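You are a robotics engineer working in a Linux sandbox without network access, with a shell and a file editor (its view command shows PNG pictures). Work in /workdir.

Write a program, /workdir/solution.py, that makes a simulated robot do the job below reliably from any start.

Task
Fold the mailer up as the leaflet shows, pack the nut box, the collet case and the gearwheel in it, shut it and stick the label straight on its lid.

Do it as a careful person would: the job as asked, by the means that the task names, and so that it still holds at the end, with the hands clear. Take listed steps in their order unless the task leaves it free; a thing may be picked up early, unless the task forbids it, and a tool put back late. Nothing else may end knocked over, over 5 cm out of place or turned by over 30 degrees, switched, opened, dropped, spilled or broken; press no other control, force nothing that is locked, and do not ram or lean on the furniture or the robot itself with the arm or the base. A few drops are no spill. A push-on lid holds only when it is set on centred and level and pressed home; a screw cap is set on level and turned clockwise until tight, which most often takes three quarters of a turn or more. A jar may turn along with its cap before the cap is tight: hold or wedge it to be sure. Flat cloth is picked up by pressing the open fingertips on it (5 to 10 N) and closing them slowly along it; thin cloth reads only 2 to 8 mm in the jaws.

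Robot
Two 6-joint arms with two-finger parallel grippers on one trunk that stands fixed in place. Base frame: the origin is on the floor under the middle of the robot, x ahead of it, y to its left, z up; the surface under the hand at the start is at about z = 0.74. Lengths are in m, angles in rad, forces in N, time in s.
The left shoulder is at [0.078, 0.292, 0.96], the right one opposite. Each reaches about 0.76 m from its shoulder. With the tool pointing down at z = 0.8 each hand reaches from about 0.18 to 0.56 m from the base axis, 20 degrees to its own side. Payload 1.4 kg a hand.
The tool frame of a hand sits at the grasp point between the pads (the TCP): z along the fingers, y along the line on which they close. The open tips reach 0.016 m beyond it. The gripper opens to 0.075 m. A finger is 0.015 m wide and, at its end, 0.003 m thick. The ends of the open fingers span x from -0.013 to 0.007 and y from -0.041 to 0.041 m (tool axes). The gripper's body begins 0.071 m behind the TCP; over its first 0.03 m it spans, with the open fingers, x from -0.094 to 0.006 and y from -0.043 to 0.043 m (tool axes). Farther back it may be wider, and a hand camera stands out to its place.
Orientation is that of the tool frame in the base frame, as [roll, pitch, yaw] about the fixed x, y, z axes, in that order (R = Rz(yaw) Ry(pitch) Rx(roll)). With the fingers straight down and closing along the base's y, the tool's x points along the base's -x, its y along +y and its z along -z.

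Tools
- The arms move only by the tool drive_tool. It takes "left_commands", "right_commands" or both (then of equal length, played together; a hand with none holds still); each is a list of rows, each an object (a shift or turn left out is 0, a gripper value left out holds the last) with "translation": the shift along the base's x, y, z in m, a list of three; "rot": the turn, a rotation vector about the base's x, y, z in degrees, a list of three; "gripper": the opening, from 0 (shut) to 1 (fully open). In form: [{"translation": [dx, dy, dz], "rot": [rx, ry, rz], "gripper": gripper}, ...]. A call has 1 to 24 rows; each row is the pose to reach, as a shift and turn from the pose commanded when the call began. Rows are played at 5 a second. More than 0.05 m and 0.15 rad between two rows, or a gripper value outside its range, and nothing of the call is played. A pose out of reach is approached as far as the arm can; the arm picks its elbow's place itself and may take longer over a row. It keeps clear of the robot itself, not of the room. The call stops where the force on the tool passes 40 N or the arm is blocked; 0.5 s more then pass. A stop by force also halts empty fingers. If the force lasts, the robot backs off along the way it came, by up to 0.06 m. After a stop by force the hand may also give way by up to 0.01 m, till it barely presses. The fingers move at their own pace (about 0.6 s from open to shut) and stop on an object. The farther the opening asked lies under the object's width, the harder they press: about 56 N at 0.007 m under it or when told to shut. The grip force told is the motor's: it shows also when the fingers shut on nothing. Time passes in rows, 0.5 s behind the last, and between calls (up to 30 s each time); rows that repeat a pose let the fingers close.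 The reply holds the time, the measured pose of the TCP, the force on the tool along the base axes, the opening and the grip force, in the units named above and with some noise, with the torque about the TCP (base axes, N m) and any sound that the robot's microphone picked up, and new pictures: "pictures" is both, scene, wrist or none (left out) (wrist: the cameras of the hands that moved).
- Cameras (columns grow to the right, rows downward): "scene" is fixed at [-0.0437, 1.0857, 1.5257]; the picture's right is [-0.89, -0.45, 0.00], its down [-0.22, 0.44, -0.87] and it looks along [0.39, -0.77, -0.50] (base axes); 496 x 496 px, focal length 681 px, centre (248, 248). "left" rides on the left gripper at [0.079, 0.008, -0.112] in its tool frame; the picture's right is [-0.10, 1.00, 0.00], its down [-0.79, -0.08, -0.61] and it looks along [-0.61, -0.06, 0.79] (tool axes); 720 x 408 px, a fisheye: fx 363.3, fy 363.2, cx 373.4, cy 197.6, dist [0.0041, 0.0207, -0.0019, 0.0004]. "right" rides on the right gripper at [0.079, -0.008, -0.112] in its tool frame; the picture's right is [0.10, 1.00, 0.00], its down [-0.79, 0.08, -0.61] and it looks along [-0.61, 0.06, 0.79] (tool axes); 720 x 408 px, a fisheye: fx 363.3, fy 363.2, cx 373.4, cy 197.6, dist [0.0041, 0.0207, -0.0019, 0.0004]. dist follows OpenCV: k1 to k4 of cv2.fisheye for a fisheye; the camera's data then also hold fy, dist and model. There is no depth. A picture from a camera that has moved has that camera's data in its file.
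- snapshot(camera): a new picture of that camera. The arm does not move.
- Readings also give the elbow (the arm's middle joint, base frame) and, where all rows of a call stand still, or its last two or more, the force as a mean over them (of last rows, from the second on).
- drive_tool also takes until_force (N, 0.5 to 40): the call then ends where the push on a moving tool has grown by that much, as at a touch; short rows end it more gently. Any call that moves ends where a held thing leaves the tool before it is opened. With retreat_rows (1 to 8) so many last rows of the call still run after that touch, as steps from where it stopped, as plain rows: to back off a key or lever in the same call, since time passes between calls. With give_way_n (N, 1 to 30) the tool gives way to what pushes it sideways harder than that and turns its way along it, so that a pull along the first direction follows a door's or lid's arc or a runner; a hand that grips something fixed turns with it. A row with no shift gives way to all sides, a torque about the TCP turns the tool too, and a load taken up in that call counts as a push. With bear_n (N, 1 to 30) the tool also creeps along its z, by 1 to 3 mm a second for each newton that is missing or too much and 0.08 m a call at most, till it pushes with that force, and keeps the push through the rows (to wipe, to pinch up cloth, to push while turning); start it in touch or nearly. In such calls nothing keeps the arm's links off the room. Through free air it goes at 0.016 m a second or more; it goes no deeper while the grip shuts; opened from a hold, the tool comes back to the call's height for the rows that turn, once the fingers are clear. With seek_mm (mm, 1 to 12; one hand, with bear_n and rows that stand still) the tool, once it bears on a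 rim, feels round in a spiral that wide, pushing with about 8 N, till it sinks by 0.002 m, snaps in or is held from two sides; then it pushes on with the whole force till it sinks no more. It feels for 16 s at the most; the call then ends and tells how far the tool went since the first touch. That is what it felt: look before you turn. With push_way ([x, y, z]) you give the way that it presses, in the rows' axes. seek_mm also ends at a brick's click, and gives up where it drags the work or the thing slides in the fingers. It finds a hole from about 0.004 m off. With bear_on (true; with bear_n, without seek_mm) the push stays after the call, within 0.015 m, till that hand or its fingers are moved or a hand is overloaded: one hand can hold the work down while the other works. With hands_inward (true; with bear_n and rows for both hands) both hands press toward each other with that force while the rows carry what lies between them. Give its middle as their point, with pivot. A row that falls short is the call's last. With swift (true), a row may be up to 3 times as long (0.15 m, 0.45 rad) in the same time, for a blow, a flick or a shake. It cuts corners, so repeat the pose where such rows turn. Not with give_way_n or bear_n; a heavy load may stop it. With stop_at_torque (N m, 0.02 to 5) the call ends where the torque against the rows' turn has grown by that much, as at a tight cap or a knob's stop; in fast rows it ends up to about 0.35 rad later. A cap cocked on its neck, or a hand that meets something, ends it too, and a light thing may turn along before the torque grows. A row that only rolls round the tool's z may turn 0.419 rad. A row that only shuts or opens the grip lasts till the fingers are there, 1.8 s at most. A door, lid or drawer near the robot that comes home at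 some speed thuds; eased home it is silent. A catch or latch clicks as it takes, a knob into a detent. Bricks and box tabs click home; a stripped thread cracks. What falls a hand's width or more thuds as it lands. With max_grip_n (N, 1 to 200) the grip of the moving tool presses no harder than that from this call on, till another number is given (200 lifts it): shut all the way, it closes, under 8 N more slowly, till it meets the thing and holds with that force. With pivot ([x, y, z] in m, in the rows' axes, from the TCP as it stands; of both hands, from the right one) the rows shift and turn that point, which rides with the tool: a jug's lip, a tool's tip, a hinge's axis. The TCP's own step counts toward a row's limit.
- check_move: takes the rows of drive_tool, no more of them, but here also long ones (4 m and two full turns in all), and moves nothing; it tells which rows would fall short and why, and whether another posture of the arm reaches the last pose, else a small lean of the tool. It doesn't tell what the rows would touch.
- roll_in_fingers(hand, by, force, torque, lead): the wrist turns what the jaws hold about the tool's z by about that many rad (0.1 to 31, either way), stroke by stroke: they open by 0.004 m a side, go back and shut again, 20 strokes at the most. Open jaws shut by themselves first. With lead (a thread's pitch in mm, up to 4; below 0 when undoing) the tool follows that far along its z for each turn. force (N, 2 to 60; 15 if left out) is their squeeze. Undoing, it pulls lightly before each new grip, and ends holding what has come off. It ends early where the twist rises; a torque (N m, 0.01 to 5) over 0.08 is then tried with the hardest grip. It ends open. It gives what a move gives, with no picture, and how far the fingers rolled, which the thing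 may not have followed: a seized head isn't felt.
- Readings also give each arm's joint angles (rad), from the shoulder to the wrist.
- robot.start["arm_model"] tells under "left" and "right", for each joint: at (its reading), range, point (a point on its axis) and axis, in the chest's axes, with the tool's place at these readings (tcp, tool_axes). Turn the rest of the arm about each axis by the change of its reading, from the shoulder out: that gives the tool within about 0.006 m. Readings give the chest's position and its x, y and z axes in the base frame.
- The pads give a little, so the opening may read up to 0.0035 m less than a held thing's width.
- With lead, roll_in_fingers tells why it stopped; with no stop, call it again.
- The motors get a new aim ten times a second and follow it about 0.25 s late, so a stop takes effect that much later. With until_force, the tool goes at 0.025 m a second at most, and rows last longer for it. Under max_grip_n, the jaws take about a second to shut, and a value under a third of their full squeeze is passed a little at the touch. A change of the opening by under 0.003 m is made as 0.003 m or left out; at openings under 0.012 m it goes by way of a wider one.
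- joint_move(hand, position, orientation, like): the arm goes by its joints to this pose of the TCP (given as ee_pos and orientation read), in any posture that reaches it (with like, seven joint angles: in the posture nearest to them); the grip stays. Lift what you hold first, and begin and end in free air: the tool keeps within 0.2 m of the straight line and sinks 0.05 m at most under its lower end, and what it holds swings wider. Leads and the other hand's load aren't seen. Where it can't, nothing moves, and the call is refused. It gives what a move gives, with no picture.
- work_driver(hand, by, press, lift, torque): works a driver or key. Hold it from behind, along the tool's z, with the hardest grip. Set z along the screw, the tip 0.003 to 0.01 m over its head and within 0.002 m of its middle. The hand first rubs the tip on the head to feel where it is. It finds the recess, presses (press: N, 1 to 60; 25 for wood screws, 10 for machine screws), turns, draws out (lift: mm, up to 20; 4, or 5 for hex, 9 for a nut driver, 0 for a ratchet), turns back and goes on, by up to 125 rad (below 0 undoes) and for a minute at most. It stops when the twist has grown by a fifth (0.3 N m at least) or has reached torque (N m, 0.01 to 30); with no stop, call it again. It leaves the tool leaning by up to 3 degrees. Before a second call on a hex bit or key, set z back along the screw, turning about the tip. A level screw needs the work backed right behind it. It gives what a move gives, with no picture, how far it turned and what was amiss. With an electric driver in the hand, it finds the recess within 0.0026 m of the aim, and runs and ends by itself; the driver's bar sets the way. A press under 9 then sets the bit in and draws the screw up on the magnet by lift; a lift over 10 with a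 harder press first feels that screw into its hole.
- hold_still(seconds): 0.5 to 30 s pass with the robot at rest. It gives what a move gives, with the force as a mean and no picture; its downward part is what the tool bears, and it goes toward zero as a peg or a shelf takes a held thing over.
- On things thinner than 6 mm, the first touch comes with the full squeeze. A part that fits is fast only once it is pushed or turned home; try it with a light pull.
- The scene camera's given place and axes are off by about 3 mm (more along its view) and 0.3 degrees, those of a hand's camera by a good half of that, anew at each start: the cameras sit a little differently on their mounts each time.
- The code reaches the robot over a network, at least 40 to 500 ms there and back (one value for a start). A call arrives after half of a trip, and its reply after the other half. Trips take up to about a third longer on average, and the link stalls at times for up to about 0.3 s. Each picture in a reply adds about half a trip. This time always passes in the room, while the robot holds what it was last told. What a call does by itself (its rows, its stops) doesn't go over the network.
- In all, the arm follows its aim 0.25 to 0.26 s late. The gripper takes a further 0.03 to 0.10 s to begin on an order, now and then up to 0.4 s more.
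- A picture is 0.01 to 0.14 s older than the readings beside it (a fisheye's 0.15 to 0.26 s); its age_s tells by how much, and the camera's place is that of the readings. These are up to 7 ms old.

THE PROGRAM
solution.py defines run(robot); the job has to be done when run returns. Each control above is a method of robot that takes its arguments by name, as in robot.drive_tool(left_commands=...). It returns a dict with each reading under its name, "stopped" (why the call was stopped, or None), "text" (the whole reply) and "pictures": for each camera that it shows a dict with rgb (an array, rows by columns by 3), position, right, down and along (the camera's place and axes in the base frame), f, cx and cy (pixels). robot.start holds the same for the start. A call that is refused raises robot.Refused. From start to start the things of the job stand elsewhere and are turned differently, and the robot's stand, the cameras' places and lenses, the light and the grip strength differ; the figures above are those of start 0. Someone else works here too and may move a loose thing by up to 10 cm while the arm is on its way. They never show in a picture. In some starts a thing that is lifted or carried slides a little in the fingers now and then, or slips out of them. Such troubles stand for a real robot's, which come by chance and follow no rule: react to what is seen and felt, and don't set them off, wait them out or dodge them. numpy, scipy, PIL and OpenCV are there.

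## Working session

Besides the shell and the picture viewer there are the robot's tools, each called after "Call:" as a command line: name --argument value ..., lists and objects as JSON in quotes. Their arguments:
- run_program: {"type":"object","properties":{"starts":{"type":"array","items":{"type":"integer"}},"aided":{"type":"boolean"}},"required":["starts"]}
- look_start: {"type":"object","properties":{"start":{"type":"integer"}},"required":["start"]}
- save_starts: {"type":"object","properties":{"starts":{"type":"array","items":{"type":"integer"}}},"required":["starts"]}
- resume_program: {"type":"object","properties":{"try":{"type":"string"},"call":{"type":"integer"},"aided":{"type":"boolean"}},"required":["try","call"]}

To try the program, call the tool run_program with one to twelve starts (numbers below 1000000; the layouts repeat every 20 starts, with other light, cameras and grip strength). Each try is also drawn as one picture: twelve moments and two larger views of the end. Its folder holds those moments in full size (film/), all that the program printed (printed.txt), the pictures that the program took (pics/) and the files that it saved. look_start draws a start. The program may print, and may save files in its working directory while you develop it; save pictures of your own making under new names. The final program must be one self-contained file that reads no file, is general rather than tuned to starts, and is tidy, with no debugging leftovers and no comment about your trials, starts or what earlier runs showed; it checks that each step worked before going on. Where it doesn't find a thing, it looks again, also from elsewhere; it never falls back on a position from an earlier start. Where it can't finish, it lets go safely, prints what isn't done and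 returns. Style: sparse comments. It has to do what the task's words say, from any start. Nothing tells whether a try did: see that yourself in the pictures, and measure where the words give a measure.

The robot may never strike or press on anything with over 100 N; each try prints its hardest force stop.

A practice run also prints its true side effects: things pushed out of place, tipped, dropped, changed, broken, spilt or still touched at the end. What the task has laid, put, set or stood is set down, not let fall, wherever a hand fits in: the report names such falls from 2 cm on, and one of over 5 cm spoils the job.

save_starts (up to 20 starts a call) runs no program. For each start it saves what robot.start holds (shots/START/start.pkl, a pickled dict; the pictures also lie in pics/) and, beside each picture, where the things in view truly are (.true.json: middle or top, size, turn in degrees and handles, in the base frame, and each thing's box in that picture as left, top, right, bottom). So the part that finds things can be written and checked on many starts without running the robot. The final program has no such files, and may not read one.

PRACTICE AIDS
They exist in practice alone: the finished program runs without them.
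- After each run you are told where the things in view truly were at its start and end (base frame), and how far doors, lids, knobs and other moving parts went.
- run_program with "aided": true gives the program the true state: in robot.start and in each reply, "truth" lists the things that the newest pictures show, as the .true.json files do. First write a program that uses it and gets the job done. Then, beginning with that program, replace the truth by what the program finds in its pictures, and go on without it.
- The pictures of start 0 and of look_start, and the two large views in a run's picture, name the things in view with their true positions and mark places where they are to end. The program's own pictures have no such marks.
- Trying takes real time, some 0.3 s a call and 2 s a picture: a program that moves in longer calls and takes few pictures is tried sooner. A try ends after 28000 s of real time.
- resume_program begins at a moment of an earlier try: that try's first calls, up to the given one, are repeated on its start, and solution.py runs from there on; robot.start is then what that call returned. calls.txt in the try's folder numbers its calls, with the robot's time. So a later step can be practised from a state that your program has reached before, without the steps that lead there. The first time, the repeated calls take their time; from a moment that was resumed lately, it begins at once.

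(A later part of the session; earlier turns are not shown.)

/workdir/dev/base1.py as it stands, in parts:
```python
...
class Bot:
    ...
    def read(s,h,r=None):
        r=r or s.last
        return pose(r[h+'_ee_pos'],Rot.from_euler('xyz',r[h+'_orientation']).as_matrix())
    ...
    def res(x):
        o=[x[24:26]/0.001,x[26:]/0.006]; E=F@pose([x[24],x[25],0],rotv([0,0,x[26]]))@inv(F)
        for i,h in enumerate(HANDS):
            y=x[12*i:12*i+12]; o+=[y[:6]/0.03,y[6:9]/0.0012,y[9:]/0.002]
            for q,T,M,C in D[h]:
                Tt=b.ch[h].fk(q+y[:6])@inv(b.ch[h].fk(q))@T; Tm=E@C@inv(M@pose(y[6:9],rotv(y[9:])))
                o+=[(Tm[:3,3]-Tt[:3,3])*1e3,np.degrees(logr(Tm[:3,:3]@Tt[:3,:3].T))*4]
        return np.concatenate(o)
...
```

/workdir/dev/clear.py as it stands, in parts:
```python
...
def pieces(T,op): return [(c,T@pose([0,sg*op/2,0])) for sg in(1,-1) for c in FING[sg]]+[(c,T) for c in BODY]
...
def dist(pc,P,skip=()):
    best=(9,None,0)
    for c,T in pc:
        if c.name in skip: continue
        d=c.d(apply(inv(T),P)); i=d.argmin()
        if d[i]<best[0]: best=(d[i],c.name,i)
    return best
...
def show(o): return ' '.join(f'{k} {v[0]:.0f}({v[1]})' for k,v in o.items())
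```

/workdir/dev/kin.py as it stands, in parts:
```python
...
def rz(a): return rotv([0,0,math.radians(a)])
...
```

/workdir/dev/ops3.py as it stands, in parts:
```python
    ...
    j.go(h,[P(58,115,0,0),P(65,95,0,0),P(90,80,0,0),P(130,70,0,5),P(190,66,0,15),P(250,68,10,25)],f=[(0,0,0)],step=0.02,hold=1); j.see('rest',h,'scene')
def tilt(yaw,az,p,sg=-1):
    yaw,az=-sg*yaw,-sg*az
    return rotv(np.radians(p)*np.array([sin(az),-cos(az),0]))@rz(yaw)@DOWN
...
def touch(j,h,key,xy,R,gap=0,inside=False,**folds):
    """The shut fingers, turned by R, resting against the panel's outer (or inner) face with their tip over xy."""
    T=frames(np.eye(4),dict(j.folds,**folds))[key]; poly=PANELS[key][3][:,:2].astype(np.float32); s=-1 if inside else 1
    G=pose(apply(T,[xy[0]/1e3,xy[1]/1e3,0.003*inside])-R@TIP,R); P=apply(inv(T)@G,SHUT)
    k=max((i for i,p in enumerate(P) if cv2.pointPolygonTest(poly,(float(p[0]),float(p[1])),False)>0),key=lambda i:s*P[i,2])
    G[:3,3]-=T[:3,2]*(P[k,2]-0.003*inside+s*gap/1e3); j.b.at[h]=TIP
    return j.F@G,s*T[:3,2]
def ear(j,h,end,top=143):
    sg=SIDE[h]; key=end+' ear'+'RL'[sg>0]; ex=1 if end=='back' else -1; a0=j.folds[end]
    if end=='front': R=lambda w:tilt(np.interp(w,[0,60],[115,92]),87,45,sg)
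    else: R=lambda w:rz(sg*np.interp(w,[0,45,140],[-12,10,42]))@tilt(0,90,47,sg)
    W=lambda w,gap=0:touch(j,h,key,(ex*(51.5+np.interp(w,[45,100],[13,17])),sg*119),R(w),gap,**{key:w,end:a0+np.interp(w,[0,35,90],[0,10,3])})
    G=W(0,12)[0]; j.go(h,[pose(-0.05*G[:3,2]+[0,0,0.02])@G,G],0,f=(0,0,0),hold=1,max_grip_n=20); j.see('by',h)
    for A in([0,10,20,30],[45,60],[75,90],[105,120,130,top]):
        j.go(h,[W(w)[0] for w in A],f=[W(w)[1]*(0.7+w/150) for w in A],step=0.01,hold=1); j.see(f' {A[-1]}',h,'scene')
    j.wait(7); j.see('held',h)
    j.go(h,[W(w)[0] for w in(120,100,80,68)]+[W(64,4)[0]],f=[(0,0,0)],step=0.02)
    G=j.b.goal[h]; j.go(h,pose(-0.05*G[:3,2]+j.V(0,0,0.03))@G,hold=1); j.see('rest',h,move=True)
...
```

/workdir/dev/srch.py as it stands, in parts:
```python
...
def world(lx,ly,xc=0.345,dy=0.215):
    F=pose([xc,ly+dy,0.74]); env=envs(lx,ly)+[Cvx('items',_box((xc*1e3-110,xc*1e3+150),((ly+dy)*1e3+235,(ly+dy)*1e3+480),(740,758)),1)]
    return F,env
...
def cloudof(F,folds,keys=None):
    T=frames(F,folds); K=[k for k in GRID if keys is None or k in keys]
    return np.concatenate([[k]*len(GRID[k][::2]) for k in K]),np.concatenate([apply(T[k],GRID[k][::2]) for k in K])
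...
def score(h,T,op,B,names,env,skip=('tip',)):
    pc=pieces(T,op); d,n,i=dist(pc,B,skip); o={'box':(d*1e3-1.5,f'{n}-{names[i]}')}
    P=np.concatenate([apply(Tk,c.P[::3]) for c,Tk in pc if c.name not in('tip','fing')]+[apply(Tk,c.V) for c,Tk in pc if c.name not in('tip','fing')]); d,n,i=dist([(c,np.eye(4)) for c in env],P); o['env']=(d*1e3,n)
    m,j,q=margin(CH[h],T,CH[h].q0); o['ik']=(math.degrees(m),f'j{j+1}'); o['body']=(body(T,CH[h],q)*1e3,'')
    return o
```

```bash
cd /workdir/dev
cat > an11.py <<'EOF'
exec(open('srch.py').read())
src=open('ops3.py').read(); exec(src[src.index('def tilt'):src.index('def ear(')])
class Z: pass
j=Z(); j.b=Z(); j.b.at={}; h='left'; sg=1; key='back earL'
for a in(80,90):
  for w,phi,p,hh in[(0,-12,47,13),(45,10,47,13),(90,25,47,17),(120,35,47,17),(143,42,47,17),(143,30,47,17),(143,20,50,17),(143,42,54,20),(143,30,54,20),(143,55,50,20),(143,70,50,20),(143,85,48,20)]:
    j.F,env=world(0.56,-0.28); j.folds={'front':82,'back':a,'innerR':46,key:w}
    G=touch(j,h,key,(51.5+hh,119),rz(phi)@tilt(0,90,p,sg))[0]; o=f'{a} {w} {phi} {p}:'
    for ks in(['back'],['lid','flap'],['wingL'],['front','front earL']):
        names,B=cloudof(j.F,j.folds,ks); d,n,i=dist(pieces(G,0),B); o+=f' {d*1e3-1.5:.0f} {n}-{names[i]}'
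    print(o,'|',show({k:v for k,v in score(h,G,0,B,names,env).items() if k!='box'}))
EOF
python3 an11.py
```

```text
80 0 -12 47: 28 tip-back 47 root-lid 16 rail-wingL 86 tip-front | env 23(items) ik 41(j5) body 328()
80 45 10 47: 25 tip-back 50 root-lid 15 rail-wingL 69 rail-front earL | env 21(items) ik 40(j3) body 243()
80 90 25 47: 25 tip-back 42 rail-lid 8 rail-wingL 33 rail-front earL | env 33(items) ik 27(j3) body 184()
80 120 35 47: 19 fing-back 32 rail-lid 2 rail-wingL 13 rail-front earL | env 41(items) ik 25(j3) body 160()
80 143 42 47: 14 fing-back 23 root-lid -3 rail-wingL 8 rail-front earL | env 40(table) ik 26(j3) body 151()
80 143 30 47: 9 fing-back 18 root-lid -14 rail-wingL 22 rail-front earL | env 40(table) ik 30(j3) body 180()
80 143 20 50: 5 fing-back 15 root-lid -14 rail-wingL 24 cam-front earL | env 37(table) ik 34(j3) body 203()
80 143 42 54: 16 fing-back 28 fing-lid 4 rail-wingL 5 rail-front earL | env 34(table) ik 22(j3) body 140()
80 143 30 54: 11 fing-back 22 fing-lid -6 rail-wingL 21 rail-front earL | env 34(table) ik 27(j3) body 171()
80 143 55 50: 17 tip-back 32 fing-lid 13 rail-wingL -3 rail-front earL | env 40(table) ik 21(j3) body 117()
80 143 70 50: 17 tip-back 40 root-lid 29 rail-wingL -9 rail-front earL | env 24(slab) ik 8(j6) body 89()
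80 143 85 48: 19 tip-back 45 root-lid 42 root-wingL -12 rail-front | env 24(slab) ik -22(j6) body 74()
90 0 -12 47: 28 tip-back 50 root-lid 18 rail-wingL 84 tip-front | env 25(items) ik 41(j5) body 326()
90 45 10 47: 26 tip-back 47 root-lid 16 rail-wingL 66 rail-front earL | env 21(items) ik 40(j3) body 240()
90 90 25 47: 24 tip-back 37 rail-lid 5 rail-wingL 30 rail-front earL | env 29(items) ik 26(j3) body 180()
90 120 35 47: 16 tip-back 25 rail-lid -2 rail-wingL 10 rail-front earL | env 36(table) ik 24(j3) body 156()
90 143 42 47: 11 fing-back 18 rail-lid -7 rail-wingL 3 rail-front earL | env 36(table) ik 25(j3) body 147()
90 143 30 47: 6 fing-back 13 rail-lid -12 rail-wingL 18 rail-front earL | env 36(table) ik 30(j3) body 176()
90 143 20 50: 2 fing-back 13 root-lid -13 rail-wingL 22 cam-front earL | env 32(table) ik 34(j3) body 199()
90 143 42 54: 13 fing-back 23 root-lid -0 rail-wingL 2 rail-front earL | env 29(table) ik 21(j3) body 135()
90 143 30 54: 8 fing-back 20 root-lid -8 rail-wingL 17 rail-front earL | env 29(table) ik 26(j3) body 167()
90 143 55 50: 15 tip-back 25 root-lid 7 rail-wingL -3 rail-front earL | env 35(table) ik 21(j3) body 113()
90 143 70 50: 18 tip-back 31 root-lid 21 rail-wingL -12 rail-front earL | env 19(slab) ik 8(j6) body 84()
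90 143 85 48: 19 tip-back 36 root-lid 33 rail-wingL -14 rail-front earL | env 20(slab) ik -23(j6) body 70()
```

```bash
cd /workdir/dev; cat > an11.py <<'EOF'
exec(open('srch.py').read())
src=open('ops3.py').read(); exec(src[src.index('def tilt'):src.index('def ear(')])
class Z: pass
j=Z(); j.b=Z(); j.b.at={}; h=sys.argv[1]; sg=1 if h=='left' else -1; n='RL'[sg>0]; key='back ear'+n
W=[world(0.46,-0.18,0.335,0.23 if sg<0 else 0.15),world(0.46,-0.38,0.335,0.23 if sg<0 else 0.15),world(0.56,-0.38,0.345,0.23)]
for w,hs in[(-8,(13,)),(20,(13,)),(50,(15,)),(90,(18,26)),(120,(20,28)),(143,(20,28))]:
    j.folds={'front':83,'back':90 if w>0 else 84,'inner'+n:18,'wing'+n:12*(sg<0),key:w}; C=[cloudof(F,j.folds,[k for k in GRID if k!=key]) for F,_ in W]; res=[]
    for hh in hs:
      for az in range(20,111,10):
        for p in(35,42,48,54):
          for sp in(-110,-100,-90,-75,-60,-45):
            if abs(az-(100-w*0.4))>26: continue
            j.F=np.eye(4); G=touch(j,h,key,(51.5+hh,sg*119),tilt(az+sp,az,p,sg))[0]; sc=[]
            for (F,env),(names,B) in zip(W,C):
                sc+=[(v[0],k+':'+v[1]) for k,v in score(h,F@G,0,B,names,env[:-1],('tip',)).items()]
                if min(sc)[0]<-3: break
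            res.append((min(sc),hh,az,p,sp))
    res.sort(reverse=True); print(h,w,[f'h{r[1]} az{r[2]} p{r[3]} s{r[4]}: {r[0][0]:.0f} {r[0][1]}' for r in res[:4]],flush=True)
EOF
python3 an11.py left > /tmp/l & python3 an11.py right; wait; cat /tmp/l
```

```text
right -8 ['h13 az100 p35 s-45: 3 box:rail-wingR', 'h13 az110 p35 s-45: 3 box:rail-wingR', 'h13 az90 p35 s-45: 3 box:rail-wingR', 'h13 az110 p35 s-60: 2 env:label']
right 20 ['h13 az70 p48 s-45: 3 env:label', 'h13 az110 p54 s-45: 2 env:label', 'h13 az100 p35 s-75: 2 env:label', 'h13 az90 p35 s-75: 2 env:label']
right 50 ['h15 az90 p54 s-60: 6 env:label', 'h15 az100 p48 s-75: 5 env:label', 'h15 az100 p54 s-60: 4 env:label', 'h15 az100 p42 s-90: 3 box:rail-wingR']
right 90 ['h26 az60 p54 s-90: 11 box:rail-wingR', 'h26 az50 p48 s-90: 10 box:rail-wingR', 'h18 az50 p48 s-90: 10 box:rail-innerR', 'h26 az50 p54 s-90: 9 box:rail-innerR']
right 120 ['h20 az60 p54 s-100: 4 box:rail-wingR', 'h28 az40 p35 s-110: 3 box:rail-front earR', 'h28 az50 p54 s-90: 2 box:rail-front earR', 'h20 az60 p48 s-110: 2 box:rail-innerR']
right 143 ['h28 az40 p42 s-110: 0 box:rail-wingR', 'h20 az50 p48 s-110: -0 box:rail-wingR', 'h20 az50 p54 s-110: -1 box:rail-front earR', 'h20 az60 p54 s-110: -1 box:rail-wingR']
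left -8 ['h13 az90 p54 s-45: 11 env:table', 'h13 az80 p54 s-45: 10 box:rail-wingL', 'h13 az80 p48 s-60: 8 env:leaflet', 'h13 az90 p42 s-60: 8 box:rail-wingL']
left 20 ['h13 az90 p54 s-60: 10 box:rail-innerL', 'h13 az70 p48 s-60: 10 box:rail-innerL', 'h13 az70 p42 s-100: 9 env:leaflet', 'h13 az70 p42 s-75: 9 env:leaflet']
left 50 ['h15 az60 p42 s-90: 14 box:rail-innerL', 'h15 az60 p48 s-75: 13 box:rail-wingL', 'h15 az80 p42 s-100: 11 box:rail-wingL', 'h15 az70 p42 s-90: 11 box:rail-wingL']
left 90 ['h26 az60 p54 s-90: 13 box:rail-innerL', 'h26 az50 p48 s-90: 12 ik:j3', 'h18 az50 p42 s-90: 10 box:rail-wingL', 'h18 az60 p48 s-90: 10 box:rail-wingL']
left 120 ['h28 az60 p48 s-110: 6 box:rail-wingL', 'h20 az60 p54 s-100: 5 box:rail-innerL', 'h28 az60 p54 s-100: 5 box:rail-wingL', 'h20 az50 p35 s-110: 3 box:rail-front earL']
left 143 ['h28 az50 p48 s-110: 2 box:rail-front earL', 'h20 az50 p54 s-100: 2 box:rail-front earL', 'h28 az50 p54 s-100: 1 box:rail-front earL', 'h20 az30 p54 s-45: 1 box:root-wingL']
```

```bash
cd /workdir; ls; ls dev; wc -l dev/*.py
```

```text
__pycache__
dev
pics
runs
shots
solution.py
start0
v
an1.py
an10.py
an11.py
an2.py
an3.py
an4.py
an5.py
an6.py
an7.py
an8.py
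an9.py
arm.py
base0.py
base1.py
box.py
cam.py
clear.py
cp.py
e1.py
e10.py
e11.py
e12.py
e13.py
e14.py
e2.py
e3.py
e4.py
e5.py
e6.py
e7.py
e8.py
e9.py
flat.py
kin.py
lay.py
m.py
mk
ops.py
ops2.py
ops3.py
ops_old.py
pr
srch.py
tools.py
   13 dev/an1.py
   10 dev/an10.py
   18 dev/an11.py
   27 dev/an2.py
   12 dev/an3.py
   20 dev/an4.py
   21 dev/an5.py
   22 dev/an6.py
   13 dev/an7.py
   18 dev/an8.py
   29 dev/an9.py
    1 dev/arm.py
   39 dev/base0.py
  127 dev/base1.py
   30 dev/box.py
   30 dev/cam.py
   65 dev/clear.py
    2 dev/cp.py
   14 dev/e1.py
   33 dev/e10.py
   18 dev/e11.py
    6 dev/e12.py
    9 dev/e13.py
    4 dev/e14.py
   19 dev/e2.py
   14 dev/e3.py
   24 dev/e4.py
   12 dev/e5.py
   15 dev/e6.py
   18 dev/e7.py
   23 dev/e8.py
   21 dev/e9.py
   39 dev/flat.py
   42 dev/kin.py
   28 dev/lay.py
   14 dev/m.py
  108 dev/ops.py
   57 dev/ops2.py
  104 dev/ops3.py
   80 dev/ops_old.py
   20 dev/srch.py
   13 dev/tools.py
 1232 total
```

```bash
cd /workdir/dev; cat kin.py cam.py box.py base1.py
```

```text
import numpy as np, cv2, math
from scipy.spatial.transform import Rotation as Rot

def rotv(v): return Rot.from_rotvec(np.asarray(v,float)).as_matrix()
def logr(R): return Rot.from_matrix(R).as_rotvec()
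def rx(a): return rotv([math.radians(a),0,0])
def ry(a): return rotv([0,math.radians(a),0])
def rz(a): return rotv([0,0,math.radians(a)])
def pose(p,R=None):
    T=np.eye(4); T[:3,3]=p
    if R is not None: T[:3,:3]=R
    return T
def inv(T): return pose(-T[:3,:3].T@T[:3,3],T[:3,:3].T)
DOWN=np.diag([-1.,1.,-1.])
J=[0,1,3,4,5,6]
class Chain:
    def __init__(s,m,chest):
        s.q0=np.array(m['at'])[J]; s.lim=np.array(m['range'])[J]
        s.pt=np.array(m['point'])[J]+chest; s.ax=np.array(m['axis'])[J]
        s.ax/=np.linalg.norm(s.ax,axis=1)[:,None]
        s.T0=pose(np.array(m['tcp'])+chest,Rot.from_matrix(np.array(m['tool_axes']).T).as_matrix())
    def fk(s,q,full=False):
        T=np.eye(4); P=[];A=[]
        for i in range(6):
            P.append(T[:3,:3]@s.pt[i]+T[:3,3]); A.append(T[:3,:3]@s.ax[i])
            R=cv2.Rodrigues(s.ax[i]*(q[i]-s.q0[i]))[0]
            T=T@pose(s.pt[i]-R@s.pt[i],R)
        T=T@s.T0
        return (T,np.array(P),np.array(A)) if full else T
    def jac(s,q):
        T,P,A=s.fk(q,True)
        return T,np.vstack([np.cross(A,T[:3,3]-P).T,A.T])
    def ik(s,G,q,n=40):
        q=np.array(q,float)
        for _ in range(n):
            T,Jm=s.jac(q)
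            e=np.r_[G[:3,3]-T[:3,3],0.2*cv2.Rodrigues(G[:3,:3]@T[:3,:3].T)[0].ravel()]
            if np.linalg.norm(e)<1e-5: break
            Jm[3:]*=0.2
            dq=np.linalg.solve(Jm.T@Jm+1e-5*np.eye(6),Jm.T@e)
            q=np.clip(q+dq/max(1,np.abs(dq).max()/0.4),s.lim[:,0],s.lim[:,1])
        return q,np.linalg.norm(e)
def cam_pose(p):
    R=np.array([p['right'],p['down'],p['along']],float).T
    u,_,vt=np.linalg.svd(R)
    return pose(p['position'],u@vt)
def project(p,X,C):
    Y=(np.asarray(X,float)-C[:3,3])@C[:3,:3]
    if p.get('model')=='fisheye':
        r=np.hypot(Y[...,0],Y[...,1])+1e-12; t=np.arctan2(r,Y[...,2]); k=p['dist']; t2=t*t
        d=t*(1+t2*(k[0]+t2*(k[1]+t2*(k[2]+t2*k[3]))))/r
        return np.stack([p['cx']+p['f']*d*Y[...,0],p['cy']+p['fy']*d*Y[...,1]],-1)
    z=np.maximum(Y[...,2],1e-3)
    return np.stack([p['cx']+p['f']*Y[...,0]/z,p['cy']+p['f']*Y[...,1]/z],-1)
def rays(p,uv,C):
    uv=np.asarray(uv,float)
    x=(uv[...,0]-p['cx'])/p['f']; y=(uv[...,1]-p['cy'])/p.get('fy',p['f'])
    if p.get('model')=='fisheye':
        d=np.hypot(x,y)+1e-12; t=d.copy(); k=p['dist']
        for _ in range(8):
            t2=t*t; t=d/(1+t2*(k[0]+t2*(k[1]+t2*(k[2]+t2*k[3]))))
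        v=np.stack([np.sin(t)*x/d,np.sin(t)*y/d,np.cos(t)],-1)
    else:
        v=np.stack([x,y,np.ones_like(x)],-1); v/=np.linalg.norm(v,axis=-1,keepdims=True)
    return v@C[:3,:3].T
def on_plane(p,uv,C,z):
    v=rays(p,uv,C); return C[:3,3]+v*((z-C[2,3])/v[...,2])[...,None]
def top_view(p,C,F,x0,x1,y0,y1,res):
    X,Y=np.meshgrid(np.arange(x1,x0,-res),np.arange(y1,y0,-res),indexing='ij')
    P=np.stack([X,Y,0*X],-1)@F[:3,:3].T+F[:3,3]
    uv=project(p,P,C).astype(np.float32)
    return cv2.remap(p['rgb'],uv[...,0],uv[...,1],cv2.INTER_CUBIC)
CARD=3.0
def _panels():
    def full(h): return h+[(x,-y) for x,y in h[::-1] if y]
    notch=[(-116.5+10*math.cos(a),10*math.sin(a)) for a in np.radians([0,30,60,90])]
    P={'base':(None,(0,0),(1,0),full([(-51.5,83.2),(51.5,83.2)])),
       'front':('base',(-51.5,0),(-1,0),full(notch+[(-116.5,80),(-51.5,80)])),
       'back':('base',(51.5,0),(1,0),full([(51.5,80),(116.5,80)])),
       'lid':('back',(116.5,0),(1,0),full([(116.5,72.5),(215.5,72.5)])),
       'flap':('lid',(215.5,0),(1,0),full([(215.5,68),(258,68),(266,65),(272,59),(275,50)]))}
    ear=[(54.5,80),(54.5,125),(57,128),(99,128),(112,105),(114.5,80)]
    for n,s in(('L',1),('R',-1)):
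        for name,parent,y,poly in(
            ('front ear','front',80,[(-x,y) for x,y in ear]),('back ear','back',80,ear),
            ('outer','base',83.2,[(-53,83.2),(-53,148.3),(53,148.3),(53,83.2)]),
            ('top','outer'+n,148.3,[(-49,148.3),(-49,155.1),(49,155.1),(49,148.3)]),
            ('inner','top'+n,155.1,[(-49,155.1),(-46.5,218.1),(-9,218.1),(-9,221),(9,221),(9,218.1),(46.5,218.1),(49,155.1)]),
            ('wing','lid',72.5,[(118.5,72.5),(121,83),(128,97),(141,113),(157,125),(165,128),(190,128),(209,72.5)])):
            P[name+n]=(parent,(0,s*y),(0,s),[(x,s*y) for x,y in poly])
    return {k:(p,np.r_[h,CARD/2]/1e3,np.array([d[1],-d[0],0.]),np.c_[np.array(poly,float),np.full(len(poly),CARD/2)]/1e3) for k,(p,h,d,poly) in P.items()}
PANELS=_panels()
def frames(F,folds):
    T={}
    for k,(parent,h,ax,_) in PANELS.items():
        if parent is None: T[k]=F; continue
        a=folds.get(k,0)
        if a:
            R=cv2.Rodrigues(ax*math.radians(a))[0]; T[k]=T[parent]@pose(h-R@h,R)
        else: T[k]=T[parent]
    return T
def apply(T,P): return np.asarray(P,float)@T[:3,:3].T+T[:3,3]
import json,pickle,time,re
from scipy.optimize import least_squares
np.set_printoptions(suppress=True,precision=4,linewidth=200)
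KP=np.array([80,80,80,10,10,10.])
TIP=np.array([-0.003,0,0.016])
HANDS=('left','right')
def aim(tip,yaw=0,pitch=0,roll=0,spin=0,off=TIP):
    R=rz(yaw)@ry(-pitch)@rx(roll)@rz(spin)@DOWN
    return pose(np.asarray(tip,float)-R@off+[0,0,0.009*abs(R[2,0])+0.002*abs(R[2,1])],R)
def lerp(A,B,u): return pose(A[:3,3]+(B[:3,3]-A[:3,3])*u,rotv(logr(B[:3,:3]@A[:3,:3].T)*u)@A[:3,:3])
def steps(A,B,step,turn): return max(1,math.ceil(max(np.linalg.norm(B[:3,3]-A[:3,3])/step,np.linalg.norm(logr(B[:3,:3]@A[:3,:3].T))/turn)-1e-6))
class Bot:
    def __init__(s,robot):
        s.r=robot; s.last=robot.start
        s.ch={h:Chain(ARM[h],np.array([0,0,0.96])) for h in HANDS}
        s.cmd={h:s.read(h) for h in HANDS}
        s.dq={h:np.zeros(6) for h in HANDS}; s.mount={h:np.eye(4) for h in HANDS}
        s.goal=dict(s.cmd); s.f={h:np.zeros(3) for h in HANDS}; s.at={h:TIP for h in HANDS}; s.log=[]; s.n=0; s.calls=[]
    def q(s,h,r=None): return np.array((r or s.last)[h+'_joint angles'])[J]
    def read(s,h,r=None):
        r=r or s.last
        return pose(r[h+'_ee_pos'],Rot.from_euler('xyz',r[h+'_orientation']).as_matrix())
    def true(s,h,r=None):
        q=s.q(h,r); return s.ch[h].fk(q+s.dq[h])@inv(s.ch[h].fk(q))@s.read(h,r)
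    def tip(s,h): T=s.true(h); return T[:3,3]+T[:3,:3]@TIP-[0,0,0.009*abs(T[2,0])+0.002*abs(T[2,1])]
    def cam(s,h,r):
        if h=='scene': return cam_pose(r['pictures'][h])
        return s.true(h,r)@inv(s.read(h,r))@cam_pose(r['pictures'][h])@s.mount[h]
    def tocmd(s,h,G,q,f):
        q,e=s.ch[h].ik(G,q)
        if e>8e-3: raise RuntimeError(f'unreachable {h} {G[:3,3]} {e:.3f} {q}')
        if e>2e-3: print('  marginal',h,G[:3,3],round(e,4))
        T,Jm=s.ch[h].jac(q)
        bend=Jm.T@np.r_[f,np.cross(T[:3,:3]@s.at[h],f)]/KP
        return s.ch[h].fk(q-s.dq[h]+bend)@inv(T)@G,q
    def go(s,left=None,right=None,gl=None,gr=None,step=0.03,turn=0.12,hold=0,**kw):
        G={'left':left,'right':right}; g={'left':gl,'right':gr}
        hs=[h for h in G if G[h] is not None or g[h] is not None]
        W={h:[s.goal[h]]+([s.goal[h]] if G[h] is None else G[h] if isinstance(G[h],list) else [G[h]]) for h in hs}
        m=max(len(w) for w in W.values()); P={h:[] for h in hs}
        for h in hs: W[h]+=[W[h][-1]]*(m-len(W[h]))
        for i in range(m-1):
            n=max(1,max(int(math.ceil(max(np.linalg.norm(W[h][i+1][:3,3]-W[h][i][:3,3])/step,np.linalg.norm(logr(W[h][i+1][:3,:3]@W[h][i][:3,:3].T))/turn)-1e-6)) for h in hs))
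            for h in hs: P[h]+=[lerp(W[h][i],W[h][i+1],k/n) for k in range(1,n+1)]
        for h in hs: P[h]+=[P[h][-1]]*hold
        return s.path(P,g,**kw)
    def path(s,P,g={},pictures=None,fl=None,fr=None,ramp=None,**kw):
        n=len(next(iter(P.values()))); f0=dict(s.f); f1={h:s.f[h] if f is None else np.array(f,float) for h,f in zip(HANDS,(fl,fr))}; ramp=ramp or n
        rows=[]; q={h:s.q(h) for h in P}; prev=dict(s.cmd)
        for k in range(n):
            T={}
            for h in P:
                s.f[h]=f1[h][min(k,len(f1[h])-1)] if f1[h].ndim==2 else f0[h]+(f1[h]-f0[h])*min(1,(k+1)/ramp)
                T[h],q[h]=s.tocmd(h,P[h][k],q[h],s.f[h]); s.goal[h]=P[h][k]
            m=max(steps(prev[h],T[h],0.045,0.14) for h in P)
            rows+=[{h:(lerp(prev[h],T[h],i/m),None if g.get(h) is None else float(g[h] if np.isscalar(g[h]) else g[h][min(k,len(g[h])-1)])) for h in P} for i in range(1,m+1)]; prev=T
        for i in range(0,len(rows),24):
            a={}
            for h in P:
                A=s.cmd[h]; a[h+'_commands']=[]
                for r in rows[i:i+24]:
                    T,o=r[h]; row={'translation':(T[:3,3]-A[:3,3]).tolist(),'rot':np.degrees(logr(T[:3,:3]@A[:3,:3].T)).tolist()}
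                    if o is not None: row['gripper']=o
                    a[h+'_commands'].append(row)
                s.cmd[h]=T
            if pictures and i+24>=len(rows): a['pictures']=pictures
            s.last=s.r.drive_tool(**a,**kw); s.n+=1
            extra=[l for l in s.last['text'].split('\n') if l.split(':')[0] not in s.r.start and 'mean force' not in l and 'allow a turn' not in l and 'stops so far' not in l]
            s.calls.append((a,kw,{k:v for k,v in s.last.items() if k!='pictures'},dict(s.cmd)))
            if extra: print('  TEXT',s.n,extra)
            short=[h for h in P if any(l.startswith(h+' hand') and str(len(a[h+'_commands'])) in re.findall(r'\d+',l.split('(')[0]) for l in extra)]
            if s.last['stopped'] or short:
                if s.last['stopped']: print('  STOP',s.last['stopped'])
                for h in P: s.cmd[h]=s.read(h); s.goal[h]=s.true(h); s.f[h]=np.zeros(3)
                break
        if pictures: s.keep(s.last)
        return s.last
    def push(s,h):
        q=s.ch[h].ik(s.read(h),s.q(h))[0]; tau=KP*(s.ch[h].ik(s.cmd[h],q)[0]-q); T,Jm=s.ch[h].jac(q)
        A=(Jm[:3]+np.cross(Jm[3:].T,T[:3,:3]@s.at[h]).T).T; w=1/np.array([.3,.3,.3,.06,.06,.06])
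        return np.linalg.lstsq(A*w[:,None],tau*w,rcond=None)[0]
    def keep(s,r):
        s.log.append({'truth':r.get('truth'),'T':{h:s.true(h) for h in HANDS},'pics':{c:dict(p,C=s.cam(c,r)) for c,p in r['pictures'].items()},'r':{k:v for k,v in r.items() if k!='pictures'}})
    def snap(s,c):
        r=s.r.snapshot(camera=c); s.n+=1; s.last=dict(s.last,**r); s.keep(s.last); return s.last
    def state(s):
        return dict(cmd=s.cmd,dq=s.dq,mount=s.mount,goal=s.goal,f=s.f,n=s.n)
    def tell(s,tag,h=None,F=np.eye(4),cam=None):
        if cam: s.snap(cam)
        o=f'{tag} n={s.n}'
        for k in([h] if h else []):
            o+=f" tip {np.round(1e3*(inv(F)@np.r_[s.tip(k),1])[:3],1)} lag {np.round(1e3*F[:3,:3].T@(s.goal[k][:3,3]-s.true(k)[:3,3]),1)} F {np.round(F[:3,:3].T@s.push(k),1)} op {s.last[k+'_opening']*1e3:.1f} g {s.last[k+'_gripper_force']} rot {np.round(np.degrees(F[:3,:3].T@logr(s.true(k)[:3,:3]@s.goal[k][:3,:3].T)),1)}"
        if cam:
            for t in s.last.get('truth',[]):
                if t['name']=='mailer': o+=f" | M {t['centre']} {t['yaw']} {t['tilt']}"
                if 'now' in t and abs(t['now'])>0.5: o+=f" | {''.join(w[0] for w in t['name'].split()[1:])} {t['now']:.0f}"
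        print(o)
def true_frame(truth):
    m=[t for t in truth if t['name']=='mailer'][0]
    return pose([m['centre'][0],m['centre'][1],0.74],rz(m['yaw']+90))
def calibrate(b,F):
    c=F[:3,3]; D={h:[] for h in HANDS}; F2=F@pose([0,0,0.0025])
    for h,o,sg in(('left','right',1),('right','left',-1)):
        b.go(**{o:pose([0.27,-sg*0.38,0.97],DOWN)})
        for dx,dy,z,yaw,p in[(-0.08,0.03,0.87,0,0),(-0.09,0.0,0.79,-30,20),(0,0.06,0.80,-80,15),(-0.03,0.12,0.84,-20,0)]:
            r=b.go(**{h:aim([c[0]+dx,c[1]+sg*dy,z],sg*yaw,p)},hold=2,pictures='wrist'); p=r['pictures'][h]
            C,res,ok,uv,Hs=fit_flat(p,cam_pose(p),F2); D[h].append((b.q(h),b.read(h),inv(b.read(h))@cam_pose(p),C))
        b.go(**{h:aim([c[0]-0.03,c[1]+sg*0.15,0.9])})
    def res(x):
        o=[x[24:26]/0.001,x[26:]/0.006]; E=F@pose([x[24],x[25],0],rotv([0,0,x[26]]))@inv(F)
        for i,h in enumerate(HANDS):
            y=x[12*i:12*i+12]; o+=[y[:6]/0.03,y[6:9]/0.0012,y[9:]/0.002]
            for q,T,M,C in D[h]:
                Tt=b.ch[h].fk(q+y[:6])@inv(b.ch[h].fk(q))@T; Tm=E@C@inv(M@pose(y[6:9],rotv(y[9:])))
                o+=[(Tm[:3,3]-Tt[:3,3])*1e3,np.degrees(logr(Tm[:3,:3]@Tt[:3,:3].T))*4]
        return np.concatenate(o)
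    f=least_squares(res,np.zeros(27),x_scale=1e-2); x=f.x; print('cal cost',f.cost,x[24:])
    for i,h in enumerate(HANDS):
        y=x[12*i:12*i+12]; b.dq[h]=y[:6]; b.mount[h]=pose(y[6:9],rotv(y[9:])); b.goal[h]=b.true(h)
    return F@pose([x[24],x[25],0],rotv([0,0,x[26]]))
def dump(b,name='log.pkl',**kw): pickle.dump(dict(log=b.log,calls=b.calls,state=b.state(),**kw),open(name,'wb'))

def restore(b,st):
    for k in set(st)&{'cmd','dq','mount','goal','f'}: setattr(b,k,{h:np.array(st[k][h]) for h in HANDS})
    b.n=st['n']
def checkpoint(b,name,**kw):
    pickle.dump(dict(b.state(),**kw),open(f'cp_{name}.pkl','wb')); print('CHECKPOINT',name,b.n)
```

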